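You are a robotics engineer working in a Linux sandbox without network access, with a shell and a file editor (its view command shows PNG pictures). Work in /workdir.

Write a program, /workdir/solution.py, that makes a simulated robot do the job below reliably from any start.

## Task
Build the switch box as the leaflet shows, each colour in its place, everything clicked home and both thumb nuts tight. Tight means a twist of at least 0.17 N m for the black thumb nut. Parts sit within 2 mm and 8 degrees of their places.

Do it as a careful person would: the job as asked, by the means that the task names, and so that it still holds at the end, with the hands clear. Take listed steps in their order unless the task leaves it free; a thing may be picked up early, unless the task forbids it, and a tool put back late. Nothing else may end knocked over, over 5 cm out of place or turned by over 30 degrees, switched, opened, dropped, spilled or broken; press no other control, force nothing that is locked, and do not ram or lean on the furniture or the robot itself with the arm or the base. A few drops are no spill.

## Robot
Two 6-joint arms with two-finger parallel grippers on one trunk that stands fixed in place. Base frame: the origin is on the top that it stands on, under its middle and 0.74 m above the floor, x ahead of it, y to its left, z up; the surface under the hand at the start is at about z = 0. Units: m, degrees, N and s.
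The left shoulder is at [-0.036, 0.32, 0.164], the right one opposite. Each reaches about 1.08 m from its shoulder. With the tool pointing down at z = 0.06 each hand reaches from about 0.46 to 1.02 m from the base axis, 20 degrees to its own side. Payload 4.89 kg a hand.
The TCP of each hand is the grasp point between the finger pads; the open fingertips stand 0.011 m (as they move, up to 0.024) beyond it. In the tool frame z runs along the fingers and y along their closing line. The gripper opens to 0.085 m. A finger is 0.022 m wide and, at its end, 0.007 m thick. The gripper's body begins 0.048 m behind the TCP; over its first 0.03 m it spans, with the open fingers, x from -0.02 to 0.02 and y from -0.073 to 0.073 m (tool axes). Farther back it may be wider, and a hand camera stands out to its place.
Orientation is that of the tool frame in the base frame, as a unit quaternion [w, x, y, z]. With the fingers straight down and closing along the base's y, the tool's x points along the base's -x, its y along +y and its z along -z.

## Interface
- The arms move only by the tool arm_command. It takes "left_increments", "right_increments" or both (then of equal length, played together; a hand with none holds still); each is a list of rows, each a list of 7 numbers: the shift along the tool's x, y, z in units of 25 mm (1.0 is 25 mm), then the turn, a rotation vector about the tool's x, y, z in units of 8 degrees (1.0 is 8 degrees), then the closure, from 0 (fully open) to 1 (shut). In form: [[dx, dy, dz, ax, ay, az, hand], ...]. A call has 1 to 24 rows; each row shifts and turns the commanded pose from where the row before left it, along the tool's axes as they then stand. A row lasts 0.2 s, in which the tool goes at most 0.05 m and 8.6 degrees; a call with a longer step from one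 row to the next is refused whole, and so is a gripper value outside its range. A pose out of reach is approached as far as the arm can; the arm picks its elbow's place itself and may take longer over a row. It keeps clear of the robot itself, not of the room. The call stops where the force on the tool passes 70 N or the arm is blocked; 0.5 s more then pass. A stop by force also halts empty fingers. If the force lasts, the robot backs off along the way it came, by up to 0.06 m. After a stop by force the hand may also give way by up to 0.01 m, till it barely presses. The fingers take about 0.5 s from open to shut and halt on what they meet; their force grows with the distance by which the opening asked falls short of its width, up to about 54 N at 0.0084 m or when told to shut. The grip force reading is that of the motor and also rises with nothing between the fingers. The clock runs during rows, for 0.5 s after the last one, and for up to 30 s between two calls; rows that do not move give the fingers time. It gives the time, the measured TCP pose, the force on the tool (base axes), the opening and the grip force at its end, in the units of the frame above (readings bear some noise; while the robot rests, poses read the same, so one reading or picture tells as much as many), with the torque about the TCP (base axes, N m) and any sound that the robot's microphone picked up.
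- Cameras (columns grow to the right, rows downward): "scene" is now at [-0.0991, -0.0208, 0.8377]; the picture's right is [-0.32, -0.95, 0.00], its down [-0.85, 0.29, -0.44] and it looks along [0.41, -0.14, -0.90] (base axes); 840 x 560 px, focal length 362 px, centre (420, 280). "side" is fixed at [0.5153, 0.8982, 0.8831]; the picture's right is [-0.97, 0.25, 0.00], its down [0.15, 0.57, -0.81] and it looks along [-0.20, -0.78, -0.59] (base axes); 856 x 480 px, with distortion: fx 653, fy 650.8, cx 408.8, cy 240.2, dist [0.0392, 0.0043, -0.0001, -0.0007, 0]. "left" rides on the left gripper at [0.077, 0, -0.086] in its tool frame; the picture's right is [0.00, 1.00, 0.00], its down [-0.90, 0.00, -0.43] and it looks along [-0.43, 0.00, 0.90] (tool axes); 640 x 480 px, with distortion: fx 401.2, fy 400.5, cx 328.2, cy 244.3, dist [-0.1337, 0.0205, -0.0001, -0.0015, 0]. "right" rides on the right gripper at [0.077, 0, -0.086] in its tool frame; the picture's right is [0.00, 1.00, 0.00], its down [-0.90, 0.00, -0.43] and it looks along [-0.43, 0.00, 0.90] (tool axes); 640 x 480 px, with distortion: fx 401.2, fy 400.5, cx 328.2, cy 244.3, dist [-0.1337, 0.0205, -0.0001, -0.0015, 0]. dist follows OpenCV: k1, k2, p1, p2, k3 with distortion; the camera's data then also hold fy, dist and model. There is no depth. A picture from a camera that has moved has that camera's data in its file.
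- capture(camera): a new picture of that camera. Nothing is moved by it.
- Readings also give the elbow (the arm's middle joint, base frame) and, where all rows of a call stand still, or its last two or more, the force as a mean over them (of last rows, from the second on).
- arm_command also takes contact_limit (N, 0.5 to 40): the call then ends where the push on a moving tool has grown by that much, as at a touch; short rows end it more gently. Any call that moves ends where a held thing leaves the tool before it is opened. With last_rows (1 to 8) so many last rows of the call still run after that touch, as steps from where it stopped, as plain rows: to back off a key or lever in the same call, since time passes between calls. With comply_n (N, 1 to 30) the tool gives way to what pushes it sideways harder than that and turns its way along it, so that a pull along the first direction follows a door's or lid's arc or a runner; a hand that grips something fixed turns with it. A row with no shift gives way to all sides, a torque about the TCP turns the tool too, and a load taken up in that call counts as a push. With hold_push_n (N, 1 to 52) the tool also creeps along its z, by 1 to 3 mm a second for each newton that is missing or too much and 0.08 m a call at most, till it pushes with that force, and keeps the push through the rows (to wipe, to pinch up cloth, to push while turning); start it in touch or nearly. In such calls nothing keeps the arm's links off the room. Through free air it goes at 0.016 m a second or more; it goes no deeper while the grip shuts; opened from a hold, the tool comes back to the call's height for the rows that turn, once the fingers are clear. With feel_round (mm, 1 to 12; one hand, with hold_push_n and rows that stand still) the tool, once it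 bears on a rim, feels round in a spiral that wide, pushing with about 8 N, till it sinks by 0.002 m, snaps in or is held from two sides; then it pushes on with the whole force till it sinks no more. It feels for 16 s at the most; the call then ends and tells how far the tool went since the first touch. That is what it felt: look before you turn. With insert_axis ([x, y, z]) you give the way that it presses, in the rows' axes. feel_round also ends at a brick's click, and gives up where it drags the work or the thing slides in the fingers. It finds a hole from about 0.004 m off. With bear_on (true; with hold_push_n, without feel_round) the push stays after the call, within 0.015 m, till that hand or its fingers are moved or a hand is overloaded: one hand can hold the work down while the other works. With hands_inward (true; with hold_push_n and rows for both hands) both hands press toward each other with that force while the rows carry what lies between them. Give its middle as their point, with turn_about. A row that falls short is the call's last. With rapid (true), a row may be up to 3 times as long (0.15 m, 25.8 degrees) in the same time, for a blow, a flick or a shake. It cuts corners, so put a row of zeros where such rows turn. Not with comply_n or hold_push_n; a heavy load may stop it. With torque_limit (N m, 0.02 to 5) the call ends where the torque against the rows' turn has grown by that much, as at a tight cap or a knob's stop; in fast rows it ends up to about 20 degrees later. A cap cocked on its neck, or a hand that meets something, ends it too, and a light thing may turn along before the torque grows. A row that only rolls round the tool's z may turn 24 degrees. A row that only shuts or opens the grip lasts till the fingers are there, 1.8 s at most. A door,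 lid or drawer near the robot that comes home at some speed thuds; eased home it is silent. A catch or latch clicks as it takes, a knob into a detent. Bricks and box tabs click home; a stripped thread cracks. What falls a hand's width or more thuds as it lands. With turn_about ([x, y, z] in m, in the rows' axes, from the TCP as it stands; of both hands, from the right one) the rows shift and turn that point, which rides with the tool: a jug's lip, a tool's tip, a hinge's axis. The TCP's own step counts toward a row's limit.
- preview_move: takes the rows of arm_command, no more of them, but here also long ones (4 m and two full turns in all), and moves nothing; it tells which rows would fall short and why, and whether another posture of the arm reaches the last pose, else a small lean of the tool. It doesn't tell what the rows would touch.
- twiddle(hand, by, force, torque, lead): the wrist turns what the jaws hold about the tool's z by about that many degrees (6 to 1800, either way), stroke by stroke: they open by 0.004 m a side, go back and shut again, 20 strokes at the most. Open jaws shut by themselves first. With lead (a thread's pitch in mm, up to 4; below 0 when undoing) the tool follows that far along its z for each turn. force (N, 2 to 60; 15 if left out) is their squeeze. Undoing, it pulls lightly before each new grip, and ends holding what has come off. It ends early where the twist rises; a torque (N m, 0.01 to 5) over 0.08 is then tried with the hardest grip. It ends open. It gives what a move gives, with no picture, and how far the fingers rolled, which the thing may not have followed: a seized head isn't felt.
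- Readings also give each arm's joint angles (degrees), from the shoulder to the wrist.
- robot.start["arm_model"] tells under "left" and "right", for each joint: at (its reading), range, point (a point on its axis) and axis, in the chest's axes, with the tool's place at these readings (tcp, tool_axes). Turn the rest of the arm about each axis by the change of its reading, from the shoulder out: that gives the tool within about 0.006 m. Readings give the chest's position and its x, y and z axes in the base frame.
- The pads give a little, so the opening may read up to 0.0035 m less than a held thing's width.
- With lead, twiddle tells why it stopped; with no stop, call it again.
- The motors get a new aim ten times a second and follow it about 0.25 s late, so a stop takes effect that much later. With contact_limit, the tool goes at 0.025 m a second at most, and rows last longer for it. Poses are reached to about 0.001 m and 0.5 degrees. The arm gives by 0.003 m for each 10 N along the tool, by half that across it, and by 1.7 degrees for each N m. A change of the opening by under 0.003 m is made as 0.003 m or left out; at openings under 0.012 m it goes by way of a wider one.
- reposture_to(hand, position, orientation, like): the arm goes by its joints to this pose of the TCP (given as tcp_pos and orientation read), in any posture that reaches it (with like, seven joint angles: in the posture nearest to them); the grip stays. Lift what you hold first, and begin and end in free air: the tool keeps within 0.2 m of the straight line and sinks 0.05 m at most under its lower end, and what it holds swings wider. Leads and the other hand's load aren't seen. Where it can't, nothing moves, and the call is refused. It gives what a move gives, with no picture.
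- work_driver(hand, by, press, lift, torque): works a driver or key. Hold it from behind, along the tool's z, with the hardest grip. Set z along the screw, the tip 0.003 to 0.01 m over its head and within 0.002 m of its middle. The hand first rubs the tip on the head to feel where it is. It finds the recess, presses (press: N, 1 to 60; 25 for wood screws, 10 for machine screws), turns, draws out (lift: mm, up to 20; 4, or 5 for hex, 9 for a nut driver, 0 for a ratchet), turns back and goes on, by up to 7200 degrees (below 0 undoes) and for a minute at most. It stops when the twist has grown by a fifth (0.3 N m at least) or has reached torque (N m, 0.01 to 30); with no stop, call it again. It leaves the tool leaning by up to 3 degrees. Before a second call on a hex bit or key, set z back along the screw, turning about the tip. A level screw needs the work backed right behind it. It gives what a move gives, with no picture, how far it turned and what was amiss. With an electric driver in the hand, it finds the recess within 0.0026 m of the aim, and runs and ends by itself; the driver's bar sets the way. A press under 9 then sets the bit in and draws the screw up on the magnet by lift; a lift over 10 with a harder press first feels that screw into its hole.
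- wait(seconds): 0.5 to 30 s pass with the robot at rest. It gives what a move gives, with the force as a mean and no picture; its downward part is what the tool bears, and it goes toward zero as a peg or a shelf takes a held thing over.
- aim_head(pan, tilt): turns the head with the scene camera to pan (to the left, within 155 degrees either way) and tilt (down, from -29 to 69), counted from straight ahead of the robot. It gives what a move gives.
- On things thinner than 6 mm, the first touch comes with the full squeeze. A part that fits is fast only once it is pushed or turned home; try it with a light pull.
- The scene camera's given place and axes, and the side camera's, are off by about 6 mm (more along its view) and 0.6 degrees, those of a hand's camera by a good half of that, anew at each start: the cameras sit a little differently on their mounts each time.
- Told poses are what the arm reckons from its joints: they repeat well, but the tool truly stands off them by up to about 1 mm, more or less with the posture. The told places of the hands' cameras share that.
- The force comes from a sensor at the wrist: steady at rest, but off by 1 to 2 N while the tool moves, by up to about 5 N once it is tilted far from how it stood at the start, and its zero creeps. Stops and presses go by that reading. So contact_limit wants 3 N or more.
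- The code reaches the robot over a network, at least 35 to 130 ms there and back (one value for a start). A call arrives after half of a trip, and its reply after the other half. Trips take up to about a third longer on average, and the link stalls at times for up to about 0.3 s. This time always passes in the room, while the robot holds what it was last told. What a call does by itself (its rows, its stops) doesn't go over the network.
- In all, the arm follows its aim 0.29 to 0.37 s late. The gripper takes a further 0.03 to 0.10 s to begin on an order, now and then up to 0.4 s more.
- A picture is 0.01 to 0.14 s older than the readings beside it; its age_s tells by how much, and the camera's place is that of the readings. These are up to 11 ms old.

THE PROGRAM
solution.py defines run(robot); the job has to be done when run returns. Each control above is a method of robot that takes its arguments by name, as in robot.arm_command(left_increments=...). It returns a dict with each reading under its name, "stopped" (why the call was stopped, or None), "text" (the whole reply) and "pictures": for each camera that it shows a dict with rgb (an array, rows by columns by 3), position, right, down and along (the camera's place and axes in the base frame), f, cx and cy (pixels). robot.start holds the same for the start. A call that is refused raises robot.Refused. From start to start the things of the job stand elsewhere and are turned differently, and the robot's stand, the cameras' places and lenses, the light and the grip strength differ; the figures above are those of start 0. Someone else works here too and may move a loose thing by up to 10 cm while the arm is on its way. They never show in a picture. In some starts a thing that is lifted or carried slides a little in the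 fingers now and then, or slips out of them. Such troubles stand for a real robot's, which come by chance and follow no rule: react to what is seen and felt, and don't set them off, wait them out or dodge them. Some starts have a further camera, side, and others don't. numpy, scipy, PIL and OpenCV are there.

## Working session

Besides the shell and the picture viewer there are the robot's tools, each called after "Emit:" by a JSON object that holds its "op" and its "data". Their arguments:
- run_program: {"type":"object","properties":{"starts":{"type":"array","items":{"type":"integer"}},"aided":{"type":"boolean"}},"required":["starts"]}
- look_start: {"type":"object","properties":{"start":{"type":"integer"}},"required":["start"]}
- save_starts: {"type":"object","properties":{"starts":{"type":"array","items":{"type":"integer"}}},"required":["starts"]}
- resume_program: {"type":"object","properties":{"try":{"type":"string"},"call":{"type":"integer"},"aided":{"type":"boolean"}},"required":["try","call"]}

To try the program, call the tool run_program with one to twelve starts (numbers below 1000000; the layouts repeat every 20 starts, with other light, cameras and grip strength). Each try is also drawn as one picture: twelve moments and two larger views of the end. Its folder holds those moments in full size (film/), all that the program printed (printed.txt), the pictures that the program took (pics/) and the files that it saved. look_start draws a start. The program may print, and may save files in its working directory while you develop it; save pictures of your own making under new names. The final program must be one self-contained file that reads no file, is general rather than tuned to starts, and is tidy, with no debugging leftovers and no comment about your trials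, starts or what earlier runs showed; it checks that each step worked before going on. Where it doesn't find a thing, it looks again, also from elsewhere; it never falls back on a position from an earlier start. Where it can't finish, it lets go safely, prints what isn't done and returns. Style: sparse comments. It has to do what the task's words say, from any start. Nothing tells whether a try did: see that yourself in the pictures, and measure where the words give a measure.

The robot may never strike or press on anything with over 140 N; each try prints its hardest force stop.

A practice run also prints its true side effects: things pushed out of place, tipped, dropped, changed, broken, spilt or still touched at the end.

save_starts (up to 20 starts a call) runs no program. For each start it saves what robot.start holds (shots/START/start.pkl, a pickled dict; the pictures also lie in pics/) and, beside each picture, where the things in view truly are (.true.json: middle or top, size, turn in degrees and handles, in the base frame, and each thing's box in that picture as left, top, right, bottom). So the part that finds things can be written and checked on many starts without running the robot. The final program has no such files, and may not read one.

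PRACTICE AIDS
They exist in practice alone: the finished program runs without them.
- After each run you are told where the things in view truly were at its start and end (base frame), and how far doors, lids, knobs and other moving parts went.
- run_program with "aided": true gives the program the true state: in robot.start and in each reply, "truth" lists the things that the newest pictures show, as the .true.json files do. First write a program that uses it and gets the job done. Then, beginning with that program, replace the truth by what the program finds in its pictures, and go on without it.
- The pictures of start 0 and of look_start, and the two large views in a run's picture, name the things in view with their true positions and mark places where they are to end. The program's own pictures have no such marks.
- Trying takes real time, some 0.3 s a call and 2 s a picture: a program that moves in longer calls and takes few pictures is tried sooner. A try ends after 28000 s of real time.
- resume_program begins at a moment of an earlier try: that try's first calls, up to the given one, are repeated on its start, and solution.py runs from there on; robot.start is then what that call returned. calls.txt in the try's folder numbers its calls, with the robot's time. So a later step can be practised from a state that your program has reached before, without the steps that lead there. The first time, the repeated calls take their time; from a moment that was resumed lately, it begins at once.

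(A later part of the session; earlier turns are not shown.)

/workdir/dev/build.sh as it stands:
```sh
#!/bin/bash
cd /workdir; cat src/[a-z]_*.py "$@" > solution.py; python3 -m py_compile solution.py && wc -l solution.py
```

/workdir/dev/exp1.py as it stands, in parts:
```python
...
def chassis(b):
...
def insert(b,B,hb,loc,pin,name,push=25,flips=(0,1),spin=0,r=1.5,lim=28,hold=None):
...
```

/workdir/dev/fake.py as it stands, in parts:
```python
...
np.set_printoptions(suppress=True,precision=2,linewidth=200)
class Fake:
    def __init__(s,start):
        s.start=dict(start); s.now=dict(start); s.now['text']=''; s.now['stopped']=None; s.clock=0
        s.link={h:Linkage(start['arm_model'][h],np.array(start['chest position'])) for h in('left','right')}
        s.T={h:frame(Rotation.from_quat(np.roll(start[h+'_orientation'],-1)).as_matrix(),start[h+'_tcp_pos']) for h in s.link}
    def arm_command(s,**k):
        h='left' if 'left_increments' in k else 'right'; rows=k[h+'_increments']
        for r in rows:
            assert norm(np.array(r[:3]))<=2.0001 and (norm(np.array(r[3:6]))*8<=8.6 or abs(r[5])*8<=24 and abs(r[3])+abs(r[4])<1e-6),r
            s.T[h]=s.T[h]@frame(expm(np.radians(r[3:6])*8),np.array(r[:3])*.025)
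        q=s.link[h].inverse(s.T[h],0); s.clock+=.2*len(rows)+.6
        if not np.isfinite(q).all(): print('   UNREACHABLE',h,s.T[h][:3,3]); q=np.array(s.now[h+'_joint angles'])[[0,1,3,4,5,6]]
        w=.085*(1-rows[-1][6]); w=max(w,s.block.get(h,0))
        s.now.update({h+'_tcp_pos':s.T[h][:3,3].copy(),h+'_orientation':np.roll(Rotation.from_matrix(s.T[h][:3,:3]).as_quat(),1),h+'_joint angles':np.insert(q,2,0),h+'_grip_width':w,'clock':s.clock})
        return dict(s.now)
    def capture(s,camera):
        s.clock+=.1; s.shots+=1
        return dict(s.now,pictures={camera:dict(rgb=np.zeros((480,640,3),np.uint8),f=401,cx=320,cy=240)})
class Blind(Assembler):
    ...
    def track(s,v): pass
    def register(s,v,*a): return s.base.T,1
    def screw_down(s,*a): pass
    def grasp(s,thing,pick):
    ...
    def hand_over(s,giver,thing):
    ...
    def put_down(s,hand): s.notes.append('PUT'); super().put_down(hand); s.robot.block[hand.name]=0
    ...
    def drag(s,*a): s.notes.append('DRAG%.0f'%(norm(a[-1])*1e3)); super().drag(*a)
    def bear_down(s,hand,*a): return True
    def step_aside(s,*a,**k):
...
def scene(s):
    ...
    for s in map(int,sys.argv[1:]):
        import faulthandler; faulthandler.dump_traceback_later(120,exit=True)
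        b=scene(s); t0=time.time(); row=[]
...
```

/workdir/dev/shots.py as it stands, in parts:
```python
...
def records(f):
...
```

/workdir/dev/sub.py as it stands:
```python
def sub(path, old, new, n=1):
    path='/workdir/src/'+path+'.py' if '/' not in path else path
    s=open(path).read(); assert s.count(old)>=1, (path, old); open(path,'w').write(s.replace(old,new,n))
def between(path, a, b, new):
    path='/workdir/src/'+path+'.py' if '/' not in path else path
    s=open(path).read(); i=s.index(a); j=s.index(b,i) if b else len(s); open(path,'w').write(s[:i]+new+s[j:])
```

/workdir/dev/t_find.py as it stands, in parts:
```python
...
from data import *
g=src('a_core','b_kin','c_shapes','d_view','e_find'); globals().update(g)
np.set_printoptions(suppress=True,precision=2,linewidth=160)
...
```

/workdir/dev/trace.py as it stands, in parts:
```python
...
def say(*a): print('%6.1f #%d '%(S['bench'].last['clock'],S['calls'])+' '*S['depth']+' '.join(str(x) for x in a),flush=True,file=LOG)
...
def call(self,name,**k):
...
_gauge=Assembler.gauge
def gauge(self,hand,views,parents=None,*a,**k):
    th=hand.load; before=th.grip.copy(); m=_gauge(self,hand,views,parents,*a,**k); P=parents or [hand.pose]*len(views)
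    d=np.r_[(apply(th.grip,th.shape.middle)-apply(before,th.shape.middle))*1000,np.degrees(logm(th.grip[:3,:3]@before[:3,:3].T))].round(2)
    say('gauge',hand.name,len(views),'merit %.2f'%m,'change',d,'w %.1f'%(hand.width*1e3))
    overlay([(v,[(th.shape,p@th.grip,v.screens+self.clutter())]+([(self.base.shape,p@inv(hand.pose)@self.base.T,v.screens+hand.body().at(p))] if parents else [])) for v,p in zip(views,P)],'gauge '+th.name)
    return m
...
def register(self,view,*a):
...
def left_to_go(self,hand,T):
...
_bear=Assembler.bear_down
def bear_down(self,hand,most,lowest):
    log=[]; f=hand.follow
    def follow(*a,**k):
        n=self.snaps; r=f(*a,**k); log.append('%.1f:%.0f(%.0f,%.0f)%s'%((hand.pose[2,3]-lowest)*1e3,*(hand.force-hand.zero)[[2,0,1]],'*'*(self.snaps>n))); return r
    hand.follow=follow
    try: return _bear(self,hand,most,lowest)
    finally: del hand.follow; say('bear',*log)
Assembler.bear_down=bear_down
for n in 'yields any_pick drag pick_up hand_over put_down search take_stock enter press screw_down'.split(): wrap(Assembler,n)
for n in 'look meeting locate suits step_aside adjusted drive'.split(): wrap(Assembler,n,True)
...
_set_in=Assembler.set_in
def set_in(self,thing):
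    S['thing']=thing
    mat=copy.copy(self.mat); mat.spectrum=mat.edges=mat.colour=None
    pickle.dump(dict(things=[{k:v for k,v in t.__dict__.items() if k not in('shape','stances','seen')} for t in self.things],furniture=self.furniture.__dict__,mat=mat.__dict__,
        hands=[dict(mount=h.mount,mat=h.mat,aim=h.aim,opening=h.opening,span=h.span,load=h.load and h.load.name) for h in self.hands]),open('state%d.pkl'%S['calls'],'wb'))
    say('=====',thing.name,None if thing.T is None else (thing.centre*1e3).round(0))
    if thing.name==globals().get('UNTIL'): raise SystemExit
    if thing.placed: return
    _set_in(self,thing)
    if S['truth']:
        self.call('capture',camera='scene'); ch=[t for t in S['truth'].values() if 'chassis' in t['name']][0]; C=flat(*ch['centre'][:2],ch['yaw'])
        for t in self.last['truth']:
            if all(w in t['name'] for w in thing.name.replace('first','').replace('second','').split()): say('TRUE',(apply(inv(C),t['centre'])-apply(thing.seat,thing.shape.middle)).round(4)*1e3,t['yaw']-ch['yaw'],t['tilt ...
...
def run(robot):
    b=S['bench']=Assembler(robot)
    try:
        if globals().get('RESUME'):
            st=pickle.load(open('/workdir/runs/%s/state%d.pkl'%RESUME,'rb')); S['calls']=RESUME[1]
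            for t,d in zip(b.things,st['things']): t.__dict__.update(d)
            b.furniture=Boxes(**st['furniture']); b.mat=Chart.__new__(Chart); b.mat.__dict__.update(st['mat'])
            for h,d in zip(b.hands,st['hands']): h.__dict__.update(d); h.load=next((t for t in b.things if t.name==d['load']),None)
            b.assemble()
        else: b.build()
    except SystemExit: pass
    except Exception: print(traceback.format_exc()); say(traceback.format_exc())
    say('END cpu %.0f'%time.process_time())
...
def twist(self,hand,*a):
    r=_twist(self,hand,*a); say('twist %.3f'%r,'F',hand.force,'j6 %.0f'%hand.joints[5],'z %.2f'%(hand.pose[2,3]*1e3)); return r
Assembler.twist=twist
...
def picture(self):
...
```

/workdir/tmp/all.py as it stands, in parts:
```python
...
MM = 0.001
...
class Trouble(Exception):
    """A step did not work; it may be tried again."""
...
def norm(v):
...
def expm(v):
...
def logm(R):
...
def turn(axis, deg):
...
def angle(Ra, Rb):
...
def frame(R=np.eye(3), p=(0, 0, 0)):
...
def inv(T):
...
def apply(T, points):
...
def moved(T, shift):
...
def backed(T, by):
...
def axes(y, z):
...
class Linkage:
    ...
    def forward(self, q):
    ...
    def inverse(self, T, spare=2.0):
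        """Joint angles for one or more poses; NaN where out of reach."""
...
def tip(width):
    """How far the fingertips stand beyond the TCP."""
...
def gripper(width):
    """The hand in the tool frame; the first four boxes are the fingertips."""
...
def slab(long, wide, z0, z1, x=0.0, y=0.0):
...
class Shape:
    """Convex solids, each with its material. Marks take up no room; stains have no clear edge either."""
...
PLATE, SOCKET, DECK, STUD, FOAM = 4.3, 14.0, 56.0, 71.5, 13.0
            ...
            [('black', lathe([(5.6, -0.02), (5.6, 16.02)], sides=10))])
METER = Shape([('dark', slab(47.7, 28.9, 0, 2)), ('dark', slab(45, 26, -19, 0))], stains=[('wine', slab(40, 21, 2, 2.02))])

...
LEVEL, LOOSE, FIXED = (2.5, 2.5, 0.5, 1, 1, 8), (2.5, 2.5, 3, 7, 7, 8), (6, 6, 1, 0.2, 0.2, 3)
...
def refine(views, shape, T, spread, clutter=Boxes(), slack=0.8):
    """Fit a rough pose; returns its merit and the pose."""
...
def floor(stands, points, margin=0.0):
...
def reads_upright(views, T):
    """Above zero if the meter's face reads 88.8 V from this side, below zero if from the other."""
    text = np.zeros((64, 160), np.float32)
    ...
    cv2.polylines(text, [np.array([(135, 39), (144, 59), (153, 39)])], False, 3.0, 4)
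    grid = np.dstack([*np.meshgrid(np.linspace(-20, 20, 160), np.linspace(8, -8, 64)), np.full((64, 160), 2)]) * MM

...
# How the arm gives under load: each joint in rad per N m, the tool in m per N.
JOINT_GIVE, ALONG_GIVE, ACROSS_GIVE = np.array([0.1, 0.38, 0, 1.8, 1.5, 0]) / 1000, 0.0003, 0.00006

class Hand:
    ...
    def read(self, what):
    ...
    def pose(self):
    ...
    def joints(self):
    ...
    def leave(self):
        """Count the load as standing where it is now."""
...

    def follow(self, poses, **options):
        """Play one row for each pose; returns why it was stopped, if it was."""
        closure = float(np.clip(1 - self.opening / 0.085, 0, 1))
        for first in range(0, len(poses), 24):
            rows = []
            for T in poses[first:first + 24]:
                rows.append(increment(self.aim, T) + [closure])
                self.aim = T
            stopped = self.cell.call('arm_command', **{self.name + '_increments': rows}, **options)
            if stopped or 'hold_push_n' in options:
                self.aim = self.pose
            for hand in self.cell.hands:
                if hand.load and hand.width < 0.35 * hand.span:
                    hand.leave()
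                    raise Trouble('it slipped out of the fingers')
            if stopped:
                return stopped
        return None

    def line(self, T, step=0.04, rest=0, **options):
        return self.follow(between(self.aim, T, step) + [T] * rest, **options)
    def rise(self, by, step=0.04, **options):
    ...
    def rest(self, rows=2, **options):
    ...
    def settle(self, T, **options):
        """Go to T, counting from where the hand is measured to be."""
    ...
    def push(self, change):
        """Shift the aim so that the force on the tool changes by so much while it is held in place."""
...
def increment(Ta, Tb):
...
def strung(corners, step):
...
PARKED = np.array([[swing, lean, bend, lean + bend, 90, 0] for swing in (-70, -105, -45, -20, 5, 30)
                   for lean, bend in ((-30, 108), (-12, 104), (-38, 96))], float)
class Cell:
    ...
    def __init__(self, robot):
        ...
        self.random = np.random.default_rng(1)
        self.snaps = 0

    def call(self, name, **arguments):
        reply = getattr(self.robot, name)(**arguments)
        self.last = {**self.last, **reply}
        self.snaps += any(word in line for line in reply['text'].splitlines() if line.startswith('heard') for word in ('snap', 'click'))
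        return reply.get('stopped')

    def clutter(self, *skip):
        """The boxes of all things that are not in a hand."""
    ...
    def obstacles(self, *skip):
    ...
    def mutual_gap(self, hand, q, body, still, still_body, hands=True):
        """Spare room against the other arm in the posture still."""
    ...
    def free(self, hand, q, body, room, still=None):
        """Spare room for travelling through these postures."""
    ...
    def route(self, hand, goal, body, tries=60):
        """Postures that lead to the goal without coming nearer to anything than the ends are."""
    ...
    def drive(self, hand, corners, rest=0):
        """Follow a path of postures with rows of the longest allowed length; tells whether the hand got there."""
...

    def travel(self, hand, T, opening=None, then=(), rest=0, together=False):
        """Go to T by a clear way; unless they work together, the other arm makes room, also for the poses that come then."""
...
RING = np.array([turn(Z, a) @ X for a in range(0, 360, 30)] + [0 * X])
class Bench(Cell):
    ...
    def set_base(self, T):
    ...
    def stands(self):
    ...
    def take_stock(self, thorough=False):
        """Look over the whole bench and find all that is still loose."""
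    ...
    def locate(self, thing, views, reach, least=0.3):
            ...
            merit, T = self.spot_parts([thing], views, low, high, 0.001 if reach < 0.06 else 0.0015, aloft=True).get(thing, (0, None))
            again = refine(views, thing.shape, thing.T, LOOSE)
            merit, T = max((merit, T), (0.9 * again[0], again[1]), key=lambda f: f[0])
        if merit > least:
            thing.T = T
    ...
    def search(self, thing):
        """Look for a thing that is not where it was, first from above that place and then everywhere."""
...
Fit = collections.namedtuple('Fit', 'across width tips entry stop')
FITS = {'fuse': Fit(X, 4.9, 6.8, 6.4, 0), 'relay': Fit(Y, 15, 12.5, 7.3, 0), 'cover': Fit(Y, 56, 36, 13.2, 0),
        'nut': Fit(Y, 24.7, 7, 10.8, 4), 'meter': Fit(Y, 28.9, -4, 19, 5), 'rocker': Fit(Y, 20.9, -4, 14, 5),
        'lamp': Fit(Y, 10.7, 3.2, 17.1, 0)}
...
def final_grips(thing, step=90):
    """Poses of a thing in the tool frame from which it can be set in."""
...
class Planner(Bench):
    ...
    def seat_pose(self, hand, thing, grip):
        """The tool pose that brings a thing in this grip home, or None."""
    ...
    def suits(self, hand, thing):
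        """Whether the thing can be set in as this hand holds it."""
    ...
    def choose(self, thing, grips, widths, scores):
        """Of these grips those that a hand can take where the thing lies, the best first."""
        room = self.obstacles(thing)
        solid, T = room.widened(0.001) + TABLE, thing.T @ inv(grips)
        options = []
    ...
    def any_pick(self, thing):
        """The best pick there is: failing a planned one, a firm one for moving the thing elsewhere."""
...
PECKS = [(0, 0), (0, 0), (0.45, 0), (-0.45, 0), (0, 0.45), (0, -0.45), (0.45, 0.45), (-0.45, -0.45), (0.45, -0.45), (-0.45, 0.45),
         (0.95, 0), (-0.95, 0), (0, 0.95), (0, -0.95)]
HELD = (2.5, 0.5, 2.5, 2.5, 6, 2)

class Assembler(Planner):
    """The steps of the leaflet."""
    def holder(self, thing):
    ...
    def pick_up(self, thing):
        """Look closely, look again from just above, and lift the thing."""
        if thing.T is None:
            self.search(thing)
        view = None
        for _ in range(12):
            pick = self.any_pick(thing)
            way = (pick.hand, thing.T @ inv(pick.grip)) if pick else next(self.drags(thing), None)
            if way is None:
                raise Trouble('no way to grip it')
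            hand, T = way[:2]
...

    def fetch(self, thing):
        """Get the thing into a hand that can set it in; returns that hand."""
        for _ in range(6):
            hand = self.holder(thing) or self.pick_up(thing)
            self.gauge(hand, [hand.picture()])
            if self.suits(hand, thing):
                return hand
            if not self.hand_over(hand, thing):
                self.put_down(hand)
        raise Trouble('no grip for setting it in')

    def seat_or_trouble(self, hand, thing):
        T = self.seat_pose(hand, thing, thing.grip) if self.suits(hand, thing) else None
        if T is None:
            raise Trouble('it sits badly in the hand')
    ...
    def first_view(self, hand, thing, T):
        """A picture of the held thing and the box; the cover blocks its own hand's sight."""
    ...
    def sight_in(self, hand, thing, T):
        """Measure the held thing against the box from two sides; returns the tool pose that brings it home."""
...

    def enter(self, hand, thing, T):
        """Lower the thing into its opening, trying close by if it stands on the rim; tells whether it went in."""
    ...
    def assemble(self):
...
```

```bash
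cd /workdir && export OMP_NUM_THREADS=1; cat > dev/t_land.py <<'E'
import sys; sys.path.insert(0,'/workdir/dev')
from shots import *
rows=[]
for run in sorted(glob.glob('/workdir/runs/021_*')):
    C={}; last={}
    for c,h,k,r,T,q,F,w in records(run+'/moves.pkl'):
        R=np.array(k[h+'_increments'])
        if h in C:
            for x in R: C[h]=C[h]@frame(expm(np.radians(x[3:6])*8),x[:3]*.025)
        if r or h not in C or norm((T-C[h])[:3,3])>.03: C[h]=T.copy(); last[h]=[]; continue
        e=(T-C[h])[:3,3]*1e3
        last[h].append((c,e,norm(R[:,:3].sum(0))*25,abs(R[:,3:6]).sum()*8,norm(F),norm(R[-1,:6])))
        if run.endswith('22') and (100<c<120 or 600<c<632) : print(c,h,e,'move %.1f turn %.1f F %.1f lastrow %.2f'%last[h][-1][2:],np.degrees(logm(C[h][:3,:3].T@T[:3,:3])))
E
python3 dev/t_land.py; sed -n 1,60p src/e_find.py
```

```text
102 right [-1.08  0.28  0.15] move 29.0 turn 1.0 F 1.1 lastrow 1.16 [ 0.04 -0.23 -0.09]
103 right [-1.28  0.35  0.11] move 20.1 turn 0.3 F 2.3 lastrow 0.11 [ 0.02 -0.46 -0.28]
104 right [-1.38  0.55 -0.19] move 0.0 turn 0.0 F 2.7 lastrow 0.00 [ 0.02 -0.46 -0.28]
105 left [ 0.39 -0.17  0.69] move 0.0 turn 0.0 F 4.1 lastrow 0.00 [ 0.2   0.19 -0.08]
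106 right [-0.93  0.5   0.43] move 60.0 turn 0.0 F 2.2 lastrow 0.80 [ 0.02 -0.46 -0.28]
108 left [ 0.74 -0.75  0.07] move 327.9 turn 69.4 F 0.7 lastrow 0.67 [0.15 0.07 0.29]
109 right [-1.82  0.92  0.84] move 170.4 turn 244.0 F 0.8 lastrow 0.00 [-0.34  0.08 -0.44]
111 right [-1.92  0.43 -0.28] move 60.5 turn 1.9 F 0.4 lastrow 0.00 [ 0.26  0.43 -0.01]
112 left [ 0.41 -0.46  0.15] move 266.5 turn 196.0 F 2.0 lastrow 0.00 [-0.17 -0.06 -0.17]
115 right [-2.3   0.62 -0.36] move 1.2 turn 1.0 F 0.6 lastrow 0.10 [-0.23  0.1  -0.43]
116 right [-2.09  1.02  0.65] move 2.7 turn 1.2 F 0.7 lastrow 0.14 [-0.14  0.22 -0.4 ]
117 right [-2.14  0.41  0.45] move 3.5 turn 0.2 F 1.1 lastrow 0.14 [-0.16  0.34 -0.37]
119 right [0. 0. 2.] move 2.0 turn 0.0 F 3.3 lastrow 0.08 [0. 0. 0.]
601 left [-0.86  0.55  0.51] move 40.0 turn 0.0 F 0.6 lastrow 1.60 [0.14 0.06 0.02]
603 left [-0.55 -0.02 -0.16] move 237.7 turn 209.0 F 3.5 lastrow 1.29 [-0.08 -0.    0.03]
604 right [-0.22 -0.57 -0.8 ] move 774.6 turn 180.5 F 2.5 lastrow 0.00 [0.15 0.02 0.23]
605 right [-0.22 -0.67 -0.8 ] move 0.0 turn 0.0 F 2.1 lastrow 0.00 [0.21 0.02 0.37]
608 right [ 0.02 -0.22 -1.25] move 33.1 turn 1.8 F 2.9 lastrow 1.33 [-0.17  0.07 -0.14]
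609 right [-0.64  0.06 -0.96] move 19.3 turn 1.0 F 2.9 lastrow 0.11 [0.2  0.11 0.05]
610 right [-0.14 -0.64 -0.96] move 0.0 turn 0.0 F 3.6 lastrow 0.00 [0.24 0.01 0.02]
611 left [-1.05 -0.12 -0.06] move 0.0 turn 0.0 F 3.4 lastrow 0.00 [-0.13 -0.04  0.17]
612 right [-0.31 -0.11 -0.69] move 60.0 turn 0.0 F 2.2 lastrow 0.80 [0.2  0.11 0.05]
614 left [ 0.89  0.18 -0.45] move 513.7 turn 84.6 F 1.0 lastrow 1.29 [-0.09  0.41  0.07]
615 left [ 0.89  0.08 -0.65] move 0.0 turn 0.0 F 1.0 lastrow 0.00 [-0.17  0.17  0.23]
616 right [ 0.75 -0.5  -1.97] move 308.4 turn 222.6 F 1.3 lastrow 0.00 [-0.35  0.07 -0.03]
617 right [ 0.65 -0.5  -2.07] move 0.0 turn 0.0 F 1.4 lastrow 0.00 [-0.27 -0.01 -0.19]
619 right [ 0.59 -0.01 -1.56] move 12.4 turn 2.0 F 0.9 lastrow 0.00 [-0.29  0.22 -0.18]
620 left [ 0.32 -0.14  0.47] move 234.3 turn 92.5 F 4.7 lastrow 0.00 [-0.05  0.36 -0.06]
623 right [ 0.41 -0.79 -1.86] move 9.1 turn 0.4 F 0.8 lastrow 0.37 [-0.13  0.01  0.15]
624 right [ 0.   -0.6  -2.27] move 2.8 turn 0.7 F 0.7 lastrow 0.12 [ 0.11 -0.28 -0.01]
625 right [ 0.58 -0.17 -2.27] move 2.1 turn 0.7 F 0.4 lastrow 0.10 [-0.06 -0.01 -0.25]
627 right [0.1 0.1 0.2] move 0.0 turn 0.0 F 1.0 lastrow 0.00 [0. 0. 0.]
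628 right [-0.  -0.2  0.1] move 3.0 turn 0.0 F 0.7 lastrow 0.12 [0. 0. 0.]
629 right [-0.22 -0.06  0.09] move 1.0 turn 0.7 F 0.8 lastrow 0.06 [-0.33 -0.21  0.17]
630 right [-0.32 -0.16  0.59] move 5.5 turn 0.0 F 0.4 lastrow 0.04 [-0.33 -0.21  0.17]
631 right [-0.32 -0.06  0.89] move 4.0 turn 0.0 F 3.8 lastrow 0.05 [-0.33 -0.37  0.17]


# ---------------------------------------------------------------- finding things

# Each material is a path through (red against green, yellow against blue, log brightness) from plain to glaring.
TINTS = {
    'mat': [(-0.52, -0.06, -0.55), (-0.46, -0.05, 0.1)],
    'dark': [(-0.35, -0.06, -1.3), (0, 0, -1.4), (0, 0, -0.15)],
    'black': [(-0.1, 0, -2.2), (0, 0, -1.1)],
    'hole': [(-0.45, -0.05, -0.5), (-0.35, -0.05, -1.4), (0, 0, -1.6), (0, 0, -0.6)],
    'steel': [(-0.1, 0, 0.0), (0, 0, 0.9)],
    'grey': [(-0.15, -0.02, -0.4), (0, 0, 0.1), (0, 0, 0.6)],
    'stud': [(-0.3, -0.03, -0.5), (0, 0, 0), (0, 0, 0.8)],
    'wine': [(0.4, 0.18, -0.9), (0.2, 0.1, -0.3), (0.06, 0.03, 0.5)],
    'brass': [(0.1, 0.4, -0.6), (0.27, 0.53, 0), (0.2, 0.72, 0.2), (0.08, 0.25, 0.7)],
    'brown': [(0.3, 0.5, -0.7), (0.45, 0.6, -0.1), (0.15, 0.2, 0.45)],
    'red': [(0.8, 0.45, -0.8), (1.3, 0.7, -0.2), (0.35, 0.2, 0.35)],
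    'yellow': [(0.05, 0.85, -0.5), (0.2, 1.08, 0.25), (0.08, 0.35, 0.65)],
    'blue': [(-0.45, -0.75, -0.8), (-0.35, -0.97, -0.1), (-0.08, -0.28, 0.45)],
    'green': [(-0.8, 0.15, -0.8), (-0.92, 0.24, -0.3), (-0.3, 0.1, 0.3)],
}


def likeness(colours, material):
    """From 0 to 1, how well colours pass for a material."""
    r, g, b = np.moveaxis(colours, -1, 0)
    level = (r + g + b) / 3 + 0.1
    scale = np.array([0.1, 0.06 if material in ('mat', 'green') else 0.09, 0.25], np.float32)
    tint = np.stack([(r - g) / level, ((r + g) / 2 - b) / level, np.log(np.maximum(level, 0.05))], -1) / scale
    path = np.array(TINTS[material], np.float32) / scale
    gaps = []
    for a, c in zip(path, path[1:]):
        off = tint - a
        off -= np.clip(off @ (c - a) / dot(c - a, c - a), 0, 1)[..., None] * (c - a)
        gaps.append(np.einsum('...i,...i', off, off))
    return np.exp(-0.5 * np.min(gaps, 0))


def resemblance(sights, T):
    """How well the colours under a shape's faces suit their materials, from 0 to 1."""
    scores = {}
    for view, shape, parent, screens in sights:
        eye = apply(inv(parent @ T), view.eye)
        across = axes(X + 0.37 * Y, shape.middle - eye)[:, :2]
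        points = shape.middle + (np.mgrid[-1:1:36j, -1:1:36j].reshape(2, -1).T * shape.radius) @ across.T
        faces = shape.cast(eye, points - eye)
        points, faces = points[faces >= 0], faces[faces >= 0]
        rays = points - eye
        depth = (shape.offsets[faces] - shape.normals[faces] @ eye) / dot(shape.normals[faces], rays)
        points = apply(parent @ T, eye + depth[:, None] * rays)
        shown = view.shows(points, screens)
        for material in set(shape.materials[faces[shown]]):
            pixels = view.project(points[shown & (shape.materials[faces] == material)])
            scores.setdefault(material, []).extend(likeness(view.sample(view.colour, pixels[None])[0], material))
    weights = [len(values) ** 0.5 for values in scores.values()]
    return float(np.exp(np.average([np.log(np.mean(v) + 0.02) for v in scores.values()], weights=weights))) if scores else 0.0


def edge_field(image, faint):
    """Two channels that give the direction of edges and are near 1 in size wherever one is clear."""
```

```bash
cd /workdir && cat > tmp/e.py <<'E'
import sys; sys.path.insert(0,'dev')
from sub import *
sub('f_hand','np.array([0.1, 0.38, 0, 1.8, 1.5, 0]) / 1000, 0.0003, 0.00006','np.repeat([0.00025, 0.002], 3), 0.0003, 0.00015')
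sub('c_shapes',"""METER = Shape([('dark', slab(47.7, 28.9, 0, 2)), ('dark', slab(45, 26, -19, 0))], stains=[('wine', slab(40, 21, 2, 2.02))])""",
"""METER = Shape([('dark', slab(47.7, 28.9, 0, 3.5)), ('dark', slab(45, 26, -17.3, 0))], stains=[('wine', slab(40, 21, 3.5, 3.52))])""")
sub('e_find','np.full((64, 160), 2)]','np.full((64, 160), 3.5)]')
sub('h_grasp',"'meter': Fit(Y, 28.9, -4, 19, 5)","'meter': Fit(Y, 28.9, -2.5, 17.3, 3.5)")
between('f_hand','    def follow(','    def line(','''    def follow(self, poses, **options):
        """Play one row for each pose; returns why it was stopped, if it was."""
        closure = float(np.clip(1 - self.opening / 0.085, 0, 1))
        for first in range(0, len(poses), 24):
            chain = [self.aim, *poses[first:first + 24]]
            rows = [increment(a, b) + [closure] for a, b in zip(chain, chain[1:])]
            stopped = self.cell.call('arm_command', **{self.name + '_increments': rows}, **options)
            self.aim = self.pose if stopped else chain[-1]
            for hand in self.cell.hands:
                if hand.load and hand.width < 0.0015:
                    hand.leave()
                    raise Trouble('it slipped out of the fingers')
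            if stopped:
                return stopped
        return None

''')
sub('f_hand','''        reply = getattr(self.robot, name)(**arguments)
''','''        try:
            reply = getattr(self.robot, name)(**arguments)
        except self.robot.Refused as refusal:
            raise Trouble(f'{name} was refused: {refusal}') from None
''')
between('f_hand','    def travel(',None,'''    def make_room(self, hand, postures, body):
        other = hand.other
        if self.mutual_gap(hand, postures, body, other.joints, other.body()).min() < 0.005:
            self.step_aside(other, postures, body)

    def travel(self, hand, T, opening=None, then=(), rest=0, together=False):
        """Go to T by a clear way; unless they work together, the other arm makes room, also for the poses that come then."""
        postures = hand.linkage.inverse(np.array([T, *then]))
        if not np.isfinite(postures).all():
            raise Trouble('out of reach')
        body = hand.body() if opening is None else hand.body() + gripper(opening)
        if not together:
            self.make_room(hand, postures, body)
        for attempt in range(3):
            if corners := self.route(hand, postures[0], body, 60 if attempt or together else 4):
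                hand.opening = hand.opening if opening is None else opening
                if self.drive(hand, corners, rest):
                    return
            elif not together:
                self.step_aside(hand.other, np.r_[strung([hand.joints, postures[0]], 8), postures], body, (0.05 + 0.07 * attempt, 0.01, -0.012))
        raise Trouble('no clear way')

    def draw_back(self, hand):
        """Leave close quarters along the fingers or straight up."""
        body, room, still = hand.body(), self.obstacles(), hand.other.joints
        if self.free(hand, hand.joints[None], body, room, still)[0] < 0:
            ways = np.array([backed(hand.pose, 0.05), moved(hand.pose, 0.05 * Z)])
            ways = ways[np.isfinite(hand.linkage.inverse(ways)[:, 0]) & (ways[:, 2, 3] > hand.pose[2, 3] - 0.02)]
            if len(ways):
                hand.line(ways[0], 0.01, contact_limit=12)

    def park(self):
        for hand in self.hands:
            self.draw_back(hand)
        for hand in self.hands:
            self.step_aside(hand, hand.other.joints[None], hand.other.body())
''')
sub('f_hand','''        self.snaps = 0
''','''        self.snaps = self.setbacks = 0
''')
sub('h_grasp','''        room = self.obstacles(thing)
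        solid, T = room.widened''','''        room, scores = self.obstacles(thing), scores + 0.15 * self.setbacks * self.random.normal(size=len(scores))
        solid, T = room.widened''')
sub('g_bench','''            again = refine(views, thing.shape, thing.T, LOOSE)
            merit, T = max((merit, T), (0.9 * again[0], again[1]), key=lambda f: f[0])
''','''            home, clutter = self.home(thing), self.clutter(thing, self.tray)
            seated = [moved(home, up * MM * Z) for up in (1, 4, 8) if norm((home[:3, 3] - thing.centre)[:2]) < reach]
            again = [refine(views, thing.shape, guess, LOOSE, clutter) for guess in (thing.T, *seated)]
            merit, T = max([(merit, T)] + [(0.9 * rating, pose) for rating, pose in again], key=lambda f: f[0])
''')
sub('i_job','''        """Look closely, look again from just above, and lift the thing."""
''','''        """Look closely, look again from just above, and lift the thing, unless it stands in its opening."""
''')
sub('i_job','''        for _ in range(12):
            pick = self.any_pick(thing)
''','''        for _ in range(12):
            if self.in_opening(thing):
                return None
            pick = self.any_pick(thing)
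''')
sub('i_job','''    def gauge(''','''    def in_opening(self, thing):
        off = (thing.T - self.home(thing))[:3, 3] / MM
        return thing is not self.cover and norm(off[:2]) < 3 and off[2] < FITS[thing.kind].entry + 1 and thing.T[2, 2] > 0.95

    def gauge(''')
between('i_job','    def fetch(','    def seat_or_trouble','''    def fetch(self, thing):
        """Get the thing into a hand that can set it in; returns that hand, or None if it stands in its opening."""
        for _ in range(6):
            hand = self.holder(thing) or self.pick_up(thing)
            if hand is None:
                return None
            self.gauge(hand, [hand.picture()])
            if self.suits(hand, thing):
                return hand
            if abs(hand.width - hand.span) > 0.0035 or not self.hand_over(hand, thing):
                self.put_down(hand)
        raise Trouble('no grip for setting it in')

''')
between('i_job','    def enter(',None,'''    def enter(self, hand, thing, T, rim):
        """Lower the thing past a rim so high above its seat, trying close by if it stands on it; tells whether it went in."""
        for dx, dy in PECKS:
            hand.settle(moved(T, self.chassis.T[:3, :3] @ (dx, dy, rim + 1.5) * MM))
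            hand.zero = hand.force
            hand.rise(-5.5 * MM, 0.001, contact_limit=3.5)
            if self.left_to_go(hand, T) < rim - 2.2 or thing.kind in ('fuse', 'relay') and self.yields(hand):
                return True
            self.ease(hand)
            hand.rise(0.003)
        return False

    def yields(self, hand):
        """Whether the held thing sinks under a moderate push, as it does into spring contacts but not on a rim."""
        hand.push(6 * Z)
        height = hand.pose[2, 3]
        hand.push(10 * Z)
        return height - hand.pose[2, 3] > 0.0005

    def bear_down(self, hand, most, lowest, sways=0):
        """Push straight down in small steps until something snaps or the tool is that low; sway a little once the push is hard."""
        snaps, sides = self.snaps, list(4 * RING[np.arange(sways) * 5 % 12])
        for _ in range(16 + sways):
            force, way = hand.force - hand.zero, hand.pose[2, 3] - lowest
            if self.snaps > snaps or way < 0.0002 or force[2] > most - 2 and not sides:
                break
            if force[2] < 4:
                hand.rise(-min(0.004, way + 0.0002), 0.002)
            elif force[2] > 33 and sides:
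                hand.push(np.r_[0.8 * (sides.pop() - force)[:2], min(3, most - force[2])])
            else:
                hand.push(np.r_[-0.7 * force[:2], min(10, most - force[2])])
        force = hand.force[2] - hand.zero[2]
        self.ease(hand)
        return force

    def ease(self, hand):
        hand.line(hand.pose)

    def insert(self, hand, thing):
        """Bring the held thing into its opening, push it as far as the fingers can go with it, and let go."""
        way = FITS[thing.kind]
        T = self.seat_or_trouble(hand, thing)
        high = moved(T, (STUD * MM + 0.012 - apply(self.home(thing), thing.shape.points)[:, 2].min()) * Z)
        self.travel(hand, high, then=[T], rest=1)
        self.track(view := self.first_view(hand, thing, T))
        self.gauge(hand, [view if view.hand is hand else hand.picture()])
        T = self.seat_or_trouble(hand, thing)
        if angle(T[:3, :3], hand.pose[:3, :3]) > 10 or norm((T - high)[:2, 3]) > 0.003:
            self.travel(hand, moved(T, (high - T)[2, 3] * Z), then=[T])
        for _ in range(2):
            hand.line(moved(T, (way.entry + (21 if thing is self.cover else 9)) * MM * Z), 0.005, 1, contact_limit=6)
            T = self.sight_in(hand, thing, T)
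            for up in (7, 4):
                hand.settle(moved(T, (way.entry + up) * MM * Z), step=0.01, contact_limit=5)
            if self.enter(hand, thing, T, way.entry):
                break
        else:
            hand.rise(0.05)
            raise Trouble('it does not go in')
        if thing.kind in ('cover', 'nut'):
            hand.rise((way.stop - 1 - self.left_to_go(hand, T)) * MM, 0.002, contact_limit=6)
        else:
            self.bear_down(hand, 32, T[2, 3] + (way.stop or -1.5) * MM)
        if thing is self.cover and self.left_to_go(hand, T) > 1.6:
            rim = self.left_to_go(hand, T)
            hand.rise(0.002)
            if not self.enter(hand, thing, T, rim):
                hand.rise(0.09)
                raise Trouble('it does not go down')
        hand.leave()
        hand.grip(hand.width + (0.0045 if thing.kind == 'fuse' else 0.008))

    def come_over(self, thing):
        """Bring an empty hand above a thing that stands in its opening; returns that hand."""
        for hand, grip in itertools.product(self.hands[::-1 if self.setbacks % 2 else 1], final_grips(thing)):
            if (T := self.seat_pose(hand, thing, grip)) is not None:
                self.travel(hand, moved(T, 0.045 * Z), FITS[thing.kind].width * MM + 0.01, [T], 1)
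                offset = inv(self.home(thing)) @ thing.T
                self.track(hand.picture())
                thing.T = self.home(thing) @ offset
                return hand
        raise Trouble('out of reach')

    def press(self, hand, thing):
        """Press a thing that stands in its opening with the fingertips; tells whether it bears the full push at its final height."""
        opening, top = PRESSES[thing.kind]
        home = self.home(thing)
        above = max(thing.T[2, 3] - home[2, 3], 0.002) + 0.004
        T = frame(axes(hand.pose[:3, 1], -Z), home[:3, 3] + (top * MM + tip(opening * MM)) * Z)
        hand.rise(T[2, 3] + above - hand.pose[2, 3], 0.01, contact_limit=6 if hand.pose[2, 3] > T[2, 3] + above else 40)
        hand.grip(opening * MM)
        hand.settle(moved(T, above * Z))
        hand.zero = hand.force
        force = self.bear_down(hand, 50, T[2, 3] - 0.003, 9)
        left = self.left_to_go(hand, T)
        thing.T = moved(home, left * MM * Z)
        return force > 40 and -2 < left < 1.2

    def over_stud(self, hand, nut, above):
        """Set the open fingers round the nut, upright and in line with its stud."""
        T, share = self.register(hand.picture())
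        if share > 0.4:
            self.set_base(T)
        height = above + FITS['nut'].tips * MM + tip(FITS['nut'].width * MM)
        hand.settle(frame(axes(hand.pose[:3, 1], -Z), self.home(nut)[:3, 3] + height * Z), step=0.01, contact_limit=6)
        nut.T = moved(self.home(nut), above * Z)

    def twiddle(self, hand, by):
        """Turn the nut stroke by stroke; returns how far it sank and whether it met resistance."""
        before = hand.pose[2, 3]
        stopped = self.call('twiddle', hand=hand.name, by=by, force=15, lead=np.copysign(0.8, by), torque=0.08)
        hand.aim, hand.opening = hand.pose, hand.width
        return before - hand.pose[2, 3], stopped

    def twist(self, hand, readings):
        """The torque about the upright, as a mean at rest."""
        values = []
        for _ in range(readings):
            self.call('wait', seconds=0.5)
            values.append(hand.read('moment')[2])
        return np.mean(values)

    def tighten(self, hand, nut):
        """One stroke with the full grip and a light push that keeps the box from turning; returns the twist reached."""
        self.over_stud(hand, nut, 0)
        start, zero, twist = hand.aim, self.twist(hand, 8), 0.0
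        hand.zero = hand.force
        hand.grip(0)
        for _ in range(13):
            hand.push(np.clip(0.8 * (6 * Z - hand.force + hand.zero), -3, 5))
            hand.line(hand.aim @ frame(turn(Z, 8)))
            now = self.twist(hand, 2) - zero
            twist = max(twist, self.twist(hand, 8) - zero if now > 0.2 else 0)
            if twist > TIGHT + 0.11 or hand.pose[2, 3] < start[2, 3] - 0.003:
                break
        hand.grip(hand.width + 0.01)
        hand.line(start)
        return twist

    def screw_down(self, hand, nut):
        """Run the nut down its stud and tighten it."""
        self.make_room(hand, hand.linkage.inverse(hand.pose @ np.array([frame(turn(Z, a)) for a in range(-90, 120, 30)])), hand.body())
        above = max(nut.T[2, 3] - self.home(nut)[2, 3], 0)
        for _ in range(8):
            self.over_stud(hand, nut, above)
            sunk, stopped = self.twiddle(hand, 900)
            above = max(above - sunk, 0)
            if stopped and above > 0.002:
                above -= self.twiddle(hand, -360)[0]
            elif stopped:
                return any(self.tighten(hand, nut) > TIGHT + 0.06 for _ in range(3))
        return False

    def set_in(self, thing):
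        hand = self.fetch(thing)
        snaps, found = self.snaps, hand is None
        if found:
            hand = self.come_over(thing)
        else:
            self.insert(hand, thing)
        if thing.kind == 'nut':
            home = self.screw_down(hand, thing)
        else:
            home = thing is self.cover or self.snaps > snaps or self.press(hand, thing) and found or self.snaps > snaps
        hand.settle(moved(hand.pose, 0.055 * Z), rest=1)
        if not home:
            raise Trouble('it is not home')
        thing.placed, thing.T = True, self.home(thing)

    def recover(self, thing):
        """Get clear after a setback and make sure where things are."""
        for hand in self.hands:
            self.draw_back(hand)
        if self.holder(thing) and self.setbacks % 2 == 0:
            self.put_down(self.holder(thing))
        elif self.setbacks % 4 == 0:
            self.take_stock(thorough=True)
        elif thing.T is not None and not self.holder(thing):
            drop = apply(thing.T, thing.shape.points)[:, 2].min() - floor([t for t in self.stands() if t is not thing], thing.centre)
            if drop > 0.01 or self.in_opening(thing):
                thing.T = moved(thing.T, -max(drop, 0) * Z * (not self.in_opening(thing)))
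                self.search(thing)

    def persist(self, name, step, recover):
        """Try a step until it works; tells whether it did."""
        for self.setbacks in range(10):
            try:
                if self.setbacks:
                    recover()
                step()
                return True
            except Trouble as trouble:
                print(f'{name}: {trouble}')
        return False

    def begin(self):
        for hand in self.hands:
            x, _, z = hand.aim[:3, 3]
            hand.rise(max(0.33 - z, 0))
            hand.line(moved(hand.aim, min(0.52 - x, 0) * X))
        self.take_stock()

    def finish(self):
        for hand in self.hands:
            if hand.load:
                self.put_down(hand)
        self.park()

    def build(self):
        steps = [*self.parts[:5], self.cover, *self.parts[5:]]
        if self.chassis.T is not None or self.persist('survey', self.begin, self.park):
            for thing in steps:
                if not self.persist(thing.name, lambda: self.set_in(thing), lambda: self.recover(thing)):
                    break
        self.persist('clearing away', self.finish, self.park)
        left = [thing.name for thing in steps if not thing.placed]
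        print('Not done: ' + ', '.join(left) if left else 'The switch box is built.')


def run(robot):
    Assembler(robot).build()
''')
sub('i_job','''HELD = (2.5''','''# For pressing each kind home: the opening of the fingers and the height of the face that they bear on (mm).
PRESSES = {'fuse': (0, 12.2), 'relay': (0, 24.7), 'meter': (21, 3.5), 'rocker': (16.4, 2), 'lamp': (0, 11.5)}
TIGHT = 0.17
HELD = (2.5''')
s=open('/workdir/dev/trace.py').read()
s=s.replace("b.assemble()","b.build()").replace("def bear_down(self,hand,most,lowest):","def bear_down(self,hand,most,lowest,*a):").replace("_bear(self,hand,most,lowest)","_bear(self,hand,most,lowest,*a)")
s=s.replace("enter press screw_down'","enter press screw_down tighten twiddle recover come_over'")
s=s.replace("say('twist %.3f'%r,'F'","say('twist%d %.3f'%(a[0],r),'F'")
s=s.replace("    _set_in(self,thing)\n","    try: _set_in(self,thing)\n    except Trouble as e: say('SETBACK',thing.name,e); raise\n")
open('/workdir/dev/trace.py','w').write(s)
s=open('/workdir/dev/fake.py').read()
s=s.replace("def bear_down(s,hand,*a): return True","def bear_down(s,hand,*a): s.snaps+=1; return 50").replace("def screw_down(s,*a): pass","def screw_down(s,*a): return True").replace("class Fake:","class Fake:\n    Refused=KeyError").replace("dump_traceback_later(120","dump_traceback_later(200")
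open('/workdir/dev/fake.py','w').write(s)
E
python3 tmp/e.py; dev/build.sh dev/trace.py; export OMP_NUM_THREADS=1 OPENBLAS_NUM_THREADS=1; rm tmp/scene*.pkl; (timeout 560 python3 dev/fake.py 0 1 2 3 4 5 6 7 8 9 > tmp/fa.txt 2>&1 &  timeout 560 python3 dev/fake.py 10 11 12 13 14 15 16 17 19 18 > tmp/fb.txt 2>&1; wait); cat tmp/fa.txt tmp/fb.txt | cut -c1-330
```

```text
2111 solution.py
0 clock 735 shots 148 cpu 72 | l0.H r30.h.PUT.r0.H l0.H r0.H r0.H r0 r0 l0 r15.h.PUT.r0 r0.H r0.H l15.H l0.H r0.H r0.H r0.H r15.H
1 clock 790 shots 151 cpu 41 | l0.H r0n.H l15.h.PUT.l0.H r30.h.PUT.r0.H l1.H r0 l0 l0 l0 l0.H l0.H l0.H r0.H l15.h.PUT.l0.H l0.H r30.H l0.H
2 clock 720 shots 144 cpu 63 | r0.H l0.H.noviewS l0.H r0.H l1.H l0 l0 r0 r1 l0.H r0.H l15.h.PUT.l0.H r0.H l0.H r0.H l0.H r0.H
3 clock 728 shots 141 cpu 63 | r0.H l0.H l0.H l0.H l0.H r0 r0 r0.noviewS r0 r0.H r0.H l0.H r0.H r15.H l0.H r0.H r0.H
4 clock 634 shots 134 cpu 63 | l0.H r0.H r0.H r0n.H r0.H r0 r0.noviewS r0 l0 l0.H r0.H r0.H r0.H r0.H l0.H r0.H ASIDEFAIL.ASIDEFAIL.ASIDEFAIL.ASIDEFAIL.ASIDEFAIL.ASIDEFAIL.ASIDEFAIL.ASIDEFAIL.ASIDEFAIL.ASIDEFAIL.ASIDEFAIL.ASIDEFAIL.noview.ASIDEFAIL.ASIDEFAIL.ASIDEFAIL.ASIDEFAIL.ASIDEFAIL.TROUBLE blue lamp no clear way[ 0.23 -0.4
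5 clock 750 shots 147 cpu 62 | r0.H r0.H l15.h.PUT.l0.H l0.H r1.H r0 l0 r0 r24 r0.H r0.H ASIDEFAIL.ASIDEFAIL.ASIDEFAIL.ASIDEFAIL.ASIDEFAIL.ASIDEFAIL.ASIDEFAIL.ASIDEFAIL.ASIDEFAIL.ASIDEFAIL.ASIDEFAIL.ASIDEFAIL.noview.ASIDEFAIL.l15.H r0.H l0.H r0.H DRAG75.l0.H r0.H
6 clock 709 shots 143 cpu 50 | l0.H r0.H r0.H l0.H r0.H r0 r0 r0 r1 l0.H r0.H l0.H r0.H r0.H r0.H l0.H ASIDEFAIL.ASIDEFAIL.ASIDEFAIL.ASIDEFAIL.ASIDEFAIL.ASIDEFAIL.ASIDEFAIL.ASIDEFAIL.ASIDEFAIL.ASIDEFAIL.ASIDEFAIL.ASIDEFAIL.noview.ASIDEFAIL.ASIDEFAIL.ASIDEFAIL.ASIDEFAIL.ASIDEFAIL.ASIDEFAIL.l15.H
7 clock 700 shots 149 cpu 62 | r30.h.PUT.r0.H l0.h.PUT.l0.H r0.H r0.H r0.H r0 r0.noviewS r0.noviewS r1 r0.H r0.H l0.H r0.h.PUT.r0.H l0.H r0.H l0.H r0.H
Timeout (0:03:20)!
Thread 0x00007f8da6d2a780 (most recent call first):
  File "/workdir/tmp/all.py", line 142 in distance
  File "/workdir/tmp/all.py", line 994 in arm_gap
  File "/workdir/tmp/all.py", line 1016 in free
  File "/workdir/tmp/all.py", line 1028 in passable
  File "/workdir/tmp/all.py", line 1043 in <genexpr>
  File "/workdir/tmp/all.py", line 1043 in route
  File "/workdir/tmp/all.py", line 1066 in step_aside
  File "/workdir/dev/fake.py", line 46 in step_aside
  File "/workdir/tmp/all.py", line 1073 in make_room
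  File "/workdir/tmp/all.py", line 1082 in travel
  File "/workdir/tmp/all.py", line 1172 in look
  File "/workdir/dev/fake.py", line 40 in look
  File "/workdir/tmp/all.py", line 1583 in sight
  File "/workdir/tmp/all.py", line 1604 in pick_up
  File "/workdir/tmp/all.py", line 1717 in fetch
  File "/workdir/tmp/all.py", line 1917 in set_in
  File "/workdir/dev/fake.py", line 64 in <module>
```

```bash
cd /workdir && export OMP_NUM_THREADS=1 OPENBLAS_NUM_THREADS=1; cat tmp/fb.txt | cut -c1-250 | head -5; cat dev/why.py; cat > tmp/w.py <<'E'
import sys; sys.path.insert(0,'dev')
import fake; from fake import *
s,name=int(sys.argv[1]),sys.argv[2]
b=scene(s)
class Stop(Exception): pass
def step_aside(self,hand,postures,body,needs=(0.05,0.01,-0.012)):
    start=hand.joints; r=Assembler.step_aside(self,hand,postures,body,needs)
    if not r:
        print('mover',hand.name,start.round(0),'pose',hand.pose[:3,3],'other now',hand.other.joints.round(0),hand.other.pose[:3,3],'wants',postures[[0,-1]].round(0),hand.other.linkage.forward(postures[[0,-1]])[:,:3,3])
        spots=PARKED+[0,0,0,0,0,np.clip(start[5],-150,150)]
        print('gaps',np.array([self.mutual_gap(hand.other,postures,body,q,hand.body(),False).min() for q in spots])*1e3)
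        print('free',self.free(hand,spots,hand.body(),self.obstacles(),hand.other.joints)*1e3,'start',self.free(hand,start[None],hand.body(),self.obstacles(),hand.other.joints)*1e3)
        raise Stop
    return r
Blind.step_aside=step_aside
try:
    for th in [*b.parts[:5],b.cover,*b.parts[5:]]:
        b.notes=[]; b.set_in(th); b.robot.block={}
except Stop: print(th.name,th.centre,b.notes)
print([h.linkage.base for h in b.hands])
E
(timeout 200 python3 tmp/w.py 4 x > tmp/o1 & sleep 1; timeout 200 python3 tmp/w.py 5 x > tmp/o2; wait); cat tmp/o1 tmp/o2
```

```text
Timeout (0:03:20)!
Thread 0x00007f8da6d2a780 (most recent call first):
  File "/workdir/tmp/all.py", line 142 in distance
  File "/workdir/tmp/all.py", line 994 in arm_gap
import sys; sys.path.insert(0,'dev')
from fake import *
import signal
def why(s,name):
    b=scene(s); order=[*b.parts[:5],b.cover,*b.parts[5:]]; th=[t for t in order if t.name==name][0]
    for t in order[:order.index(th)]: t.placed=True; t.T=b.home(t)
    t0=time.time(); p=b.plan(th,b.hands); print(s,name,th.centre.round(3),th.T[2,:3].round(2),'plan',p and (p.hand.name,round(slant((th.T@inv(p.grip))[:3,2],-Z)),p.opening-p.width),'%.1f s'%(time.time()-t0))
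    room=b.obstacles(th); sets=[('final',np.array(final_grips(th,15)),None)] if th.T[2,2]>.75 else []
    sets+=[(t,*b.side_grips(th,t)[:2]) for t in (0,15,30,45)]
    for tag,grips,w in sets:
        if not len(grips): continue
        w=np.full(len(grips),FITS[th.kind].width*MM) if w is None else w; T=th.T@inv(grips)
        gap=np.array([(gripper(x)+gripper(x+.005)).room(t,room.widened(.001)+TABLE,.002)[0] for t,x in zip(T,w)]); ok=gap>.0002; row=[]
        for h in b.hands:
            q=h.linkage.inverse(T); f=ok&np.isfinite(q).all(1)
            ag=b.arm_gap(h,q[f],gripper(w[0]),room) if f.any() else np.zeros(0)
            row.append('%s ik %d arm %s'%(h.name,f.sum(),(ag.max()*1e3).round() if f.any() else '-')+(' seat %s'%[b.seat_pose(h,th,g) is not None for g in grips[:2]] if tag=='final' else ''))
        print('    ',tag,len(grips),'clear',ok.sum(),'best %.1f'%(gap.max()*1e3),*row)
for a in sys.argv[1:]:
    s,n=a.split(':'); why(int(s),n.replace('_',' '))
mover right [ 26.  26. 106.  76.  42.  98.] pose [0.28 0.04 0.11] other now [ 43. -19. 135. 115.  90.  53.] [0.2  0.11 0.16] wants [[  72.   43.   69.  125.   94. -159.]
 [  69.   61.   44.  105.   90. -122.]] [[ 0.2  -0.38  0.12]
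 [ 0.24 -0.42  0.03]]
gaps [-110.93 -117.31 -110.98 -110.71  -89.68 -110.87  -80.21  -99.56  -64.69  -34.48  -56.38  -34.48  -15.89  -15.89  -15.89  -41.69  -47.02  -15.89]
free [18. 18. 18. 18. 18. 18. 18. 18. 18. 18. 18. 18. 18. 18. 18. 18. 18. 18.] start [13.29]
blue lamp [ 0.23 -0.42  0.01] []
[array([0.06, 0.42, 0.16]), array([ 0.06, -0.42,  0.16])]
mover right [ 14.  21. 137. 181.  34.  59.] pose [0.41 0.01 0.12] other now [ 25.  -2. 123. 121.  90. -85.] [0.39 0.12 0.15] wants [[  78.   39.   73.  116.  104. -105.]
 [  67.   43.   85.  141.   83.  -25.]] [[ 0.15 -0.33  0.12]
 [ 0.2  -0.34  0.03]]
gaps [ -88.24  -88.24  -98.76  -48.53  -48.53  -56.24 -105.37  -95.76 -117.82  -77.04 -110.04  -77.04  -55.55  -57.68  -55.55  -43.71  -26.93  -26.93]
free [18. 18. 18. 18. 18. 18. 18. 18. 18. 18. 18. 18. 18. 18. 18. 18. 18. 18.] start [5.46]
yellow rocker [ 0.2  -0.33  0.01] []
[array([0.06, 0.42, 0.16]), array([ 0.06, -0.42,  0.16])]
```

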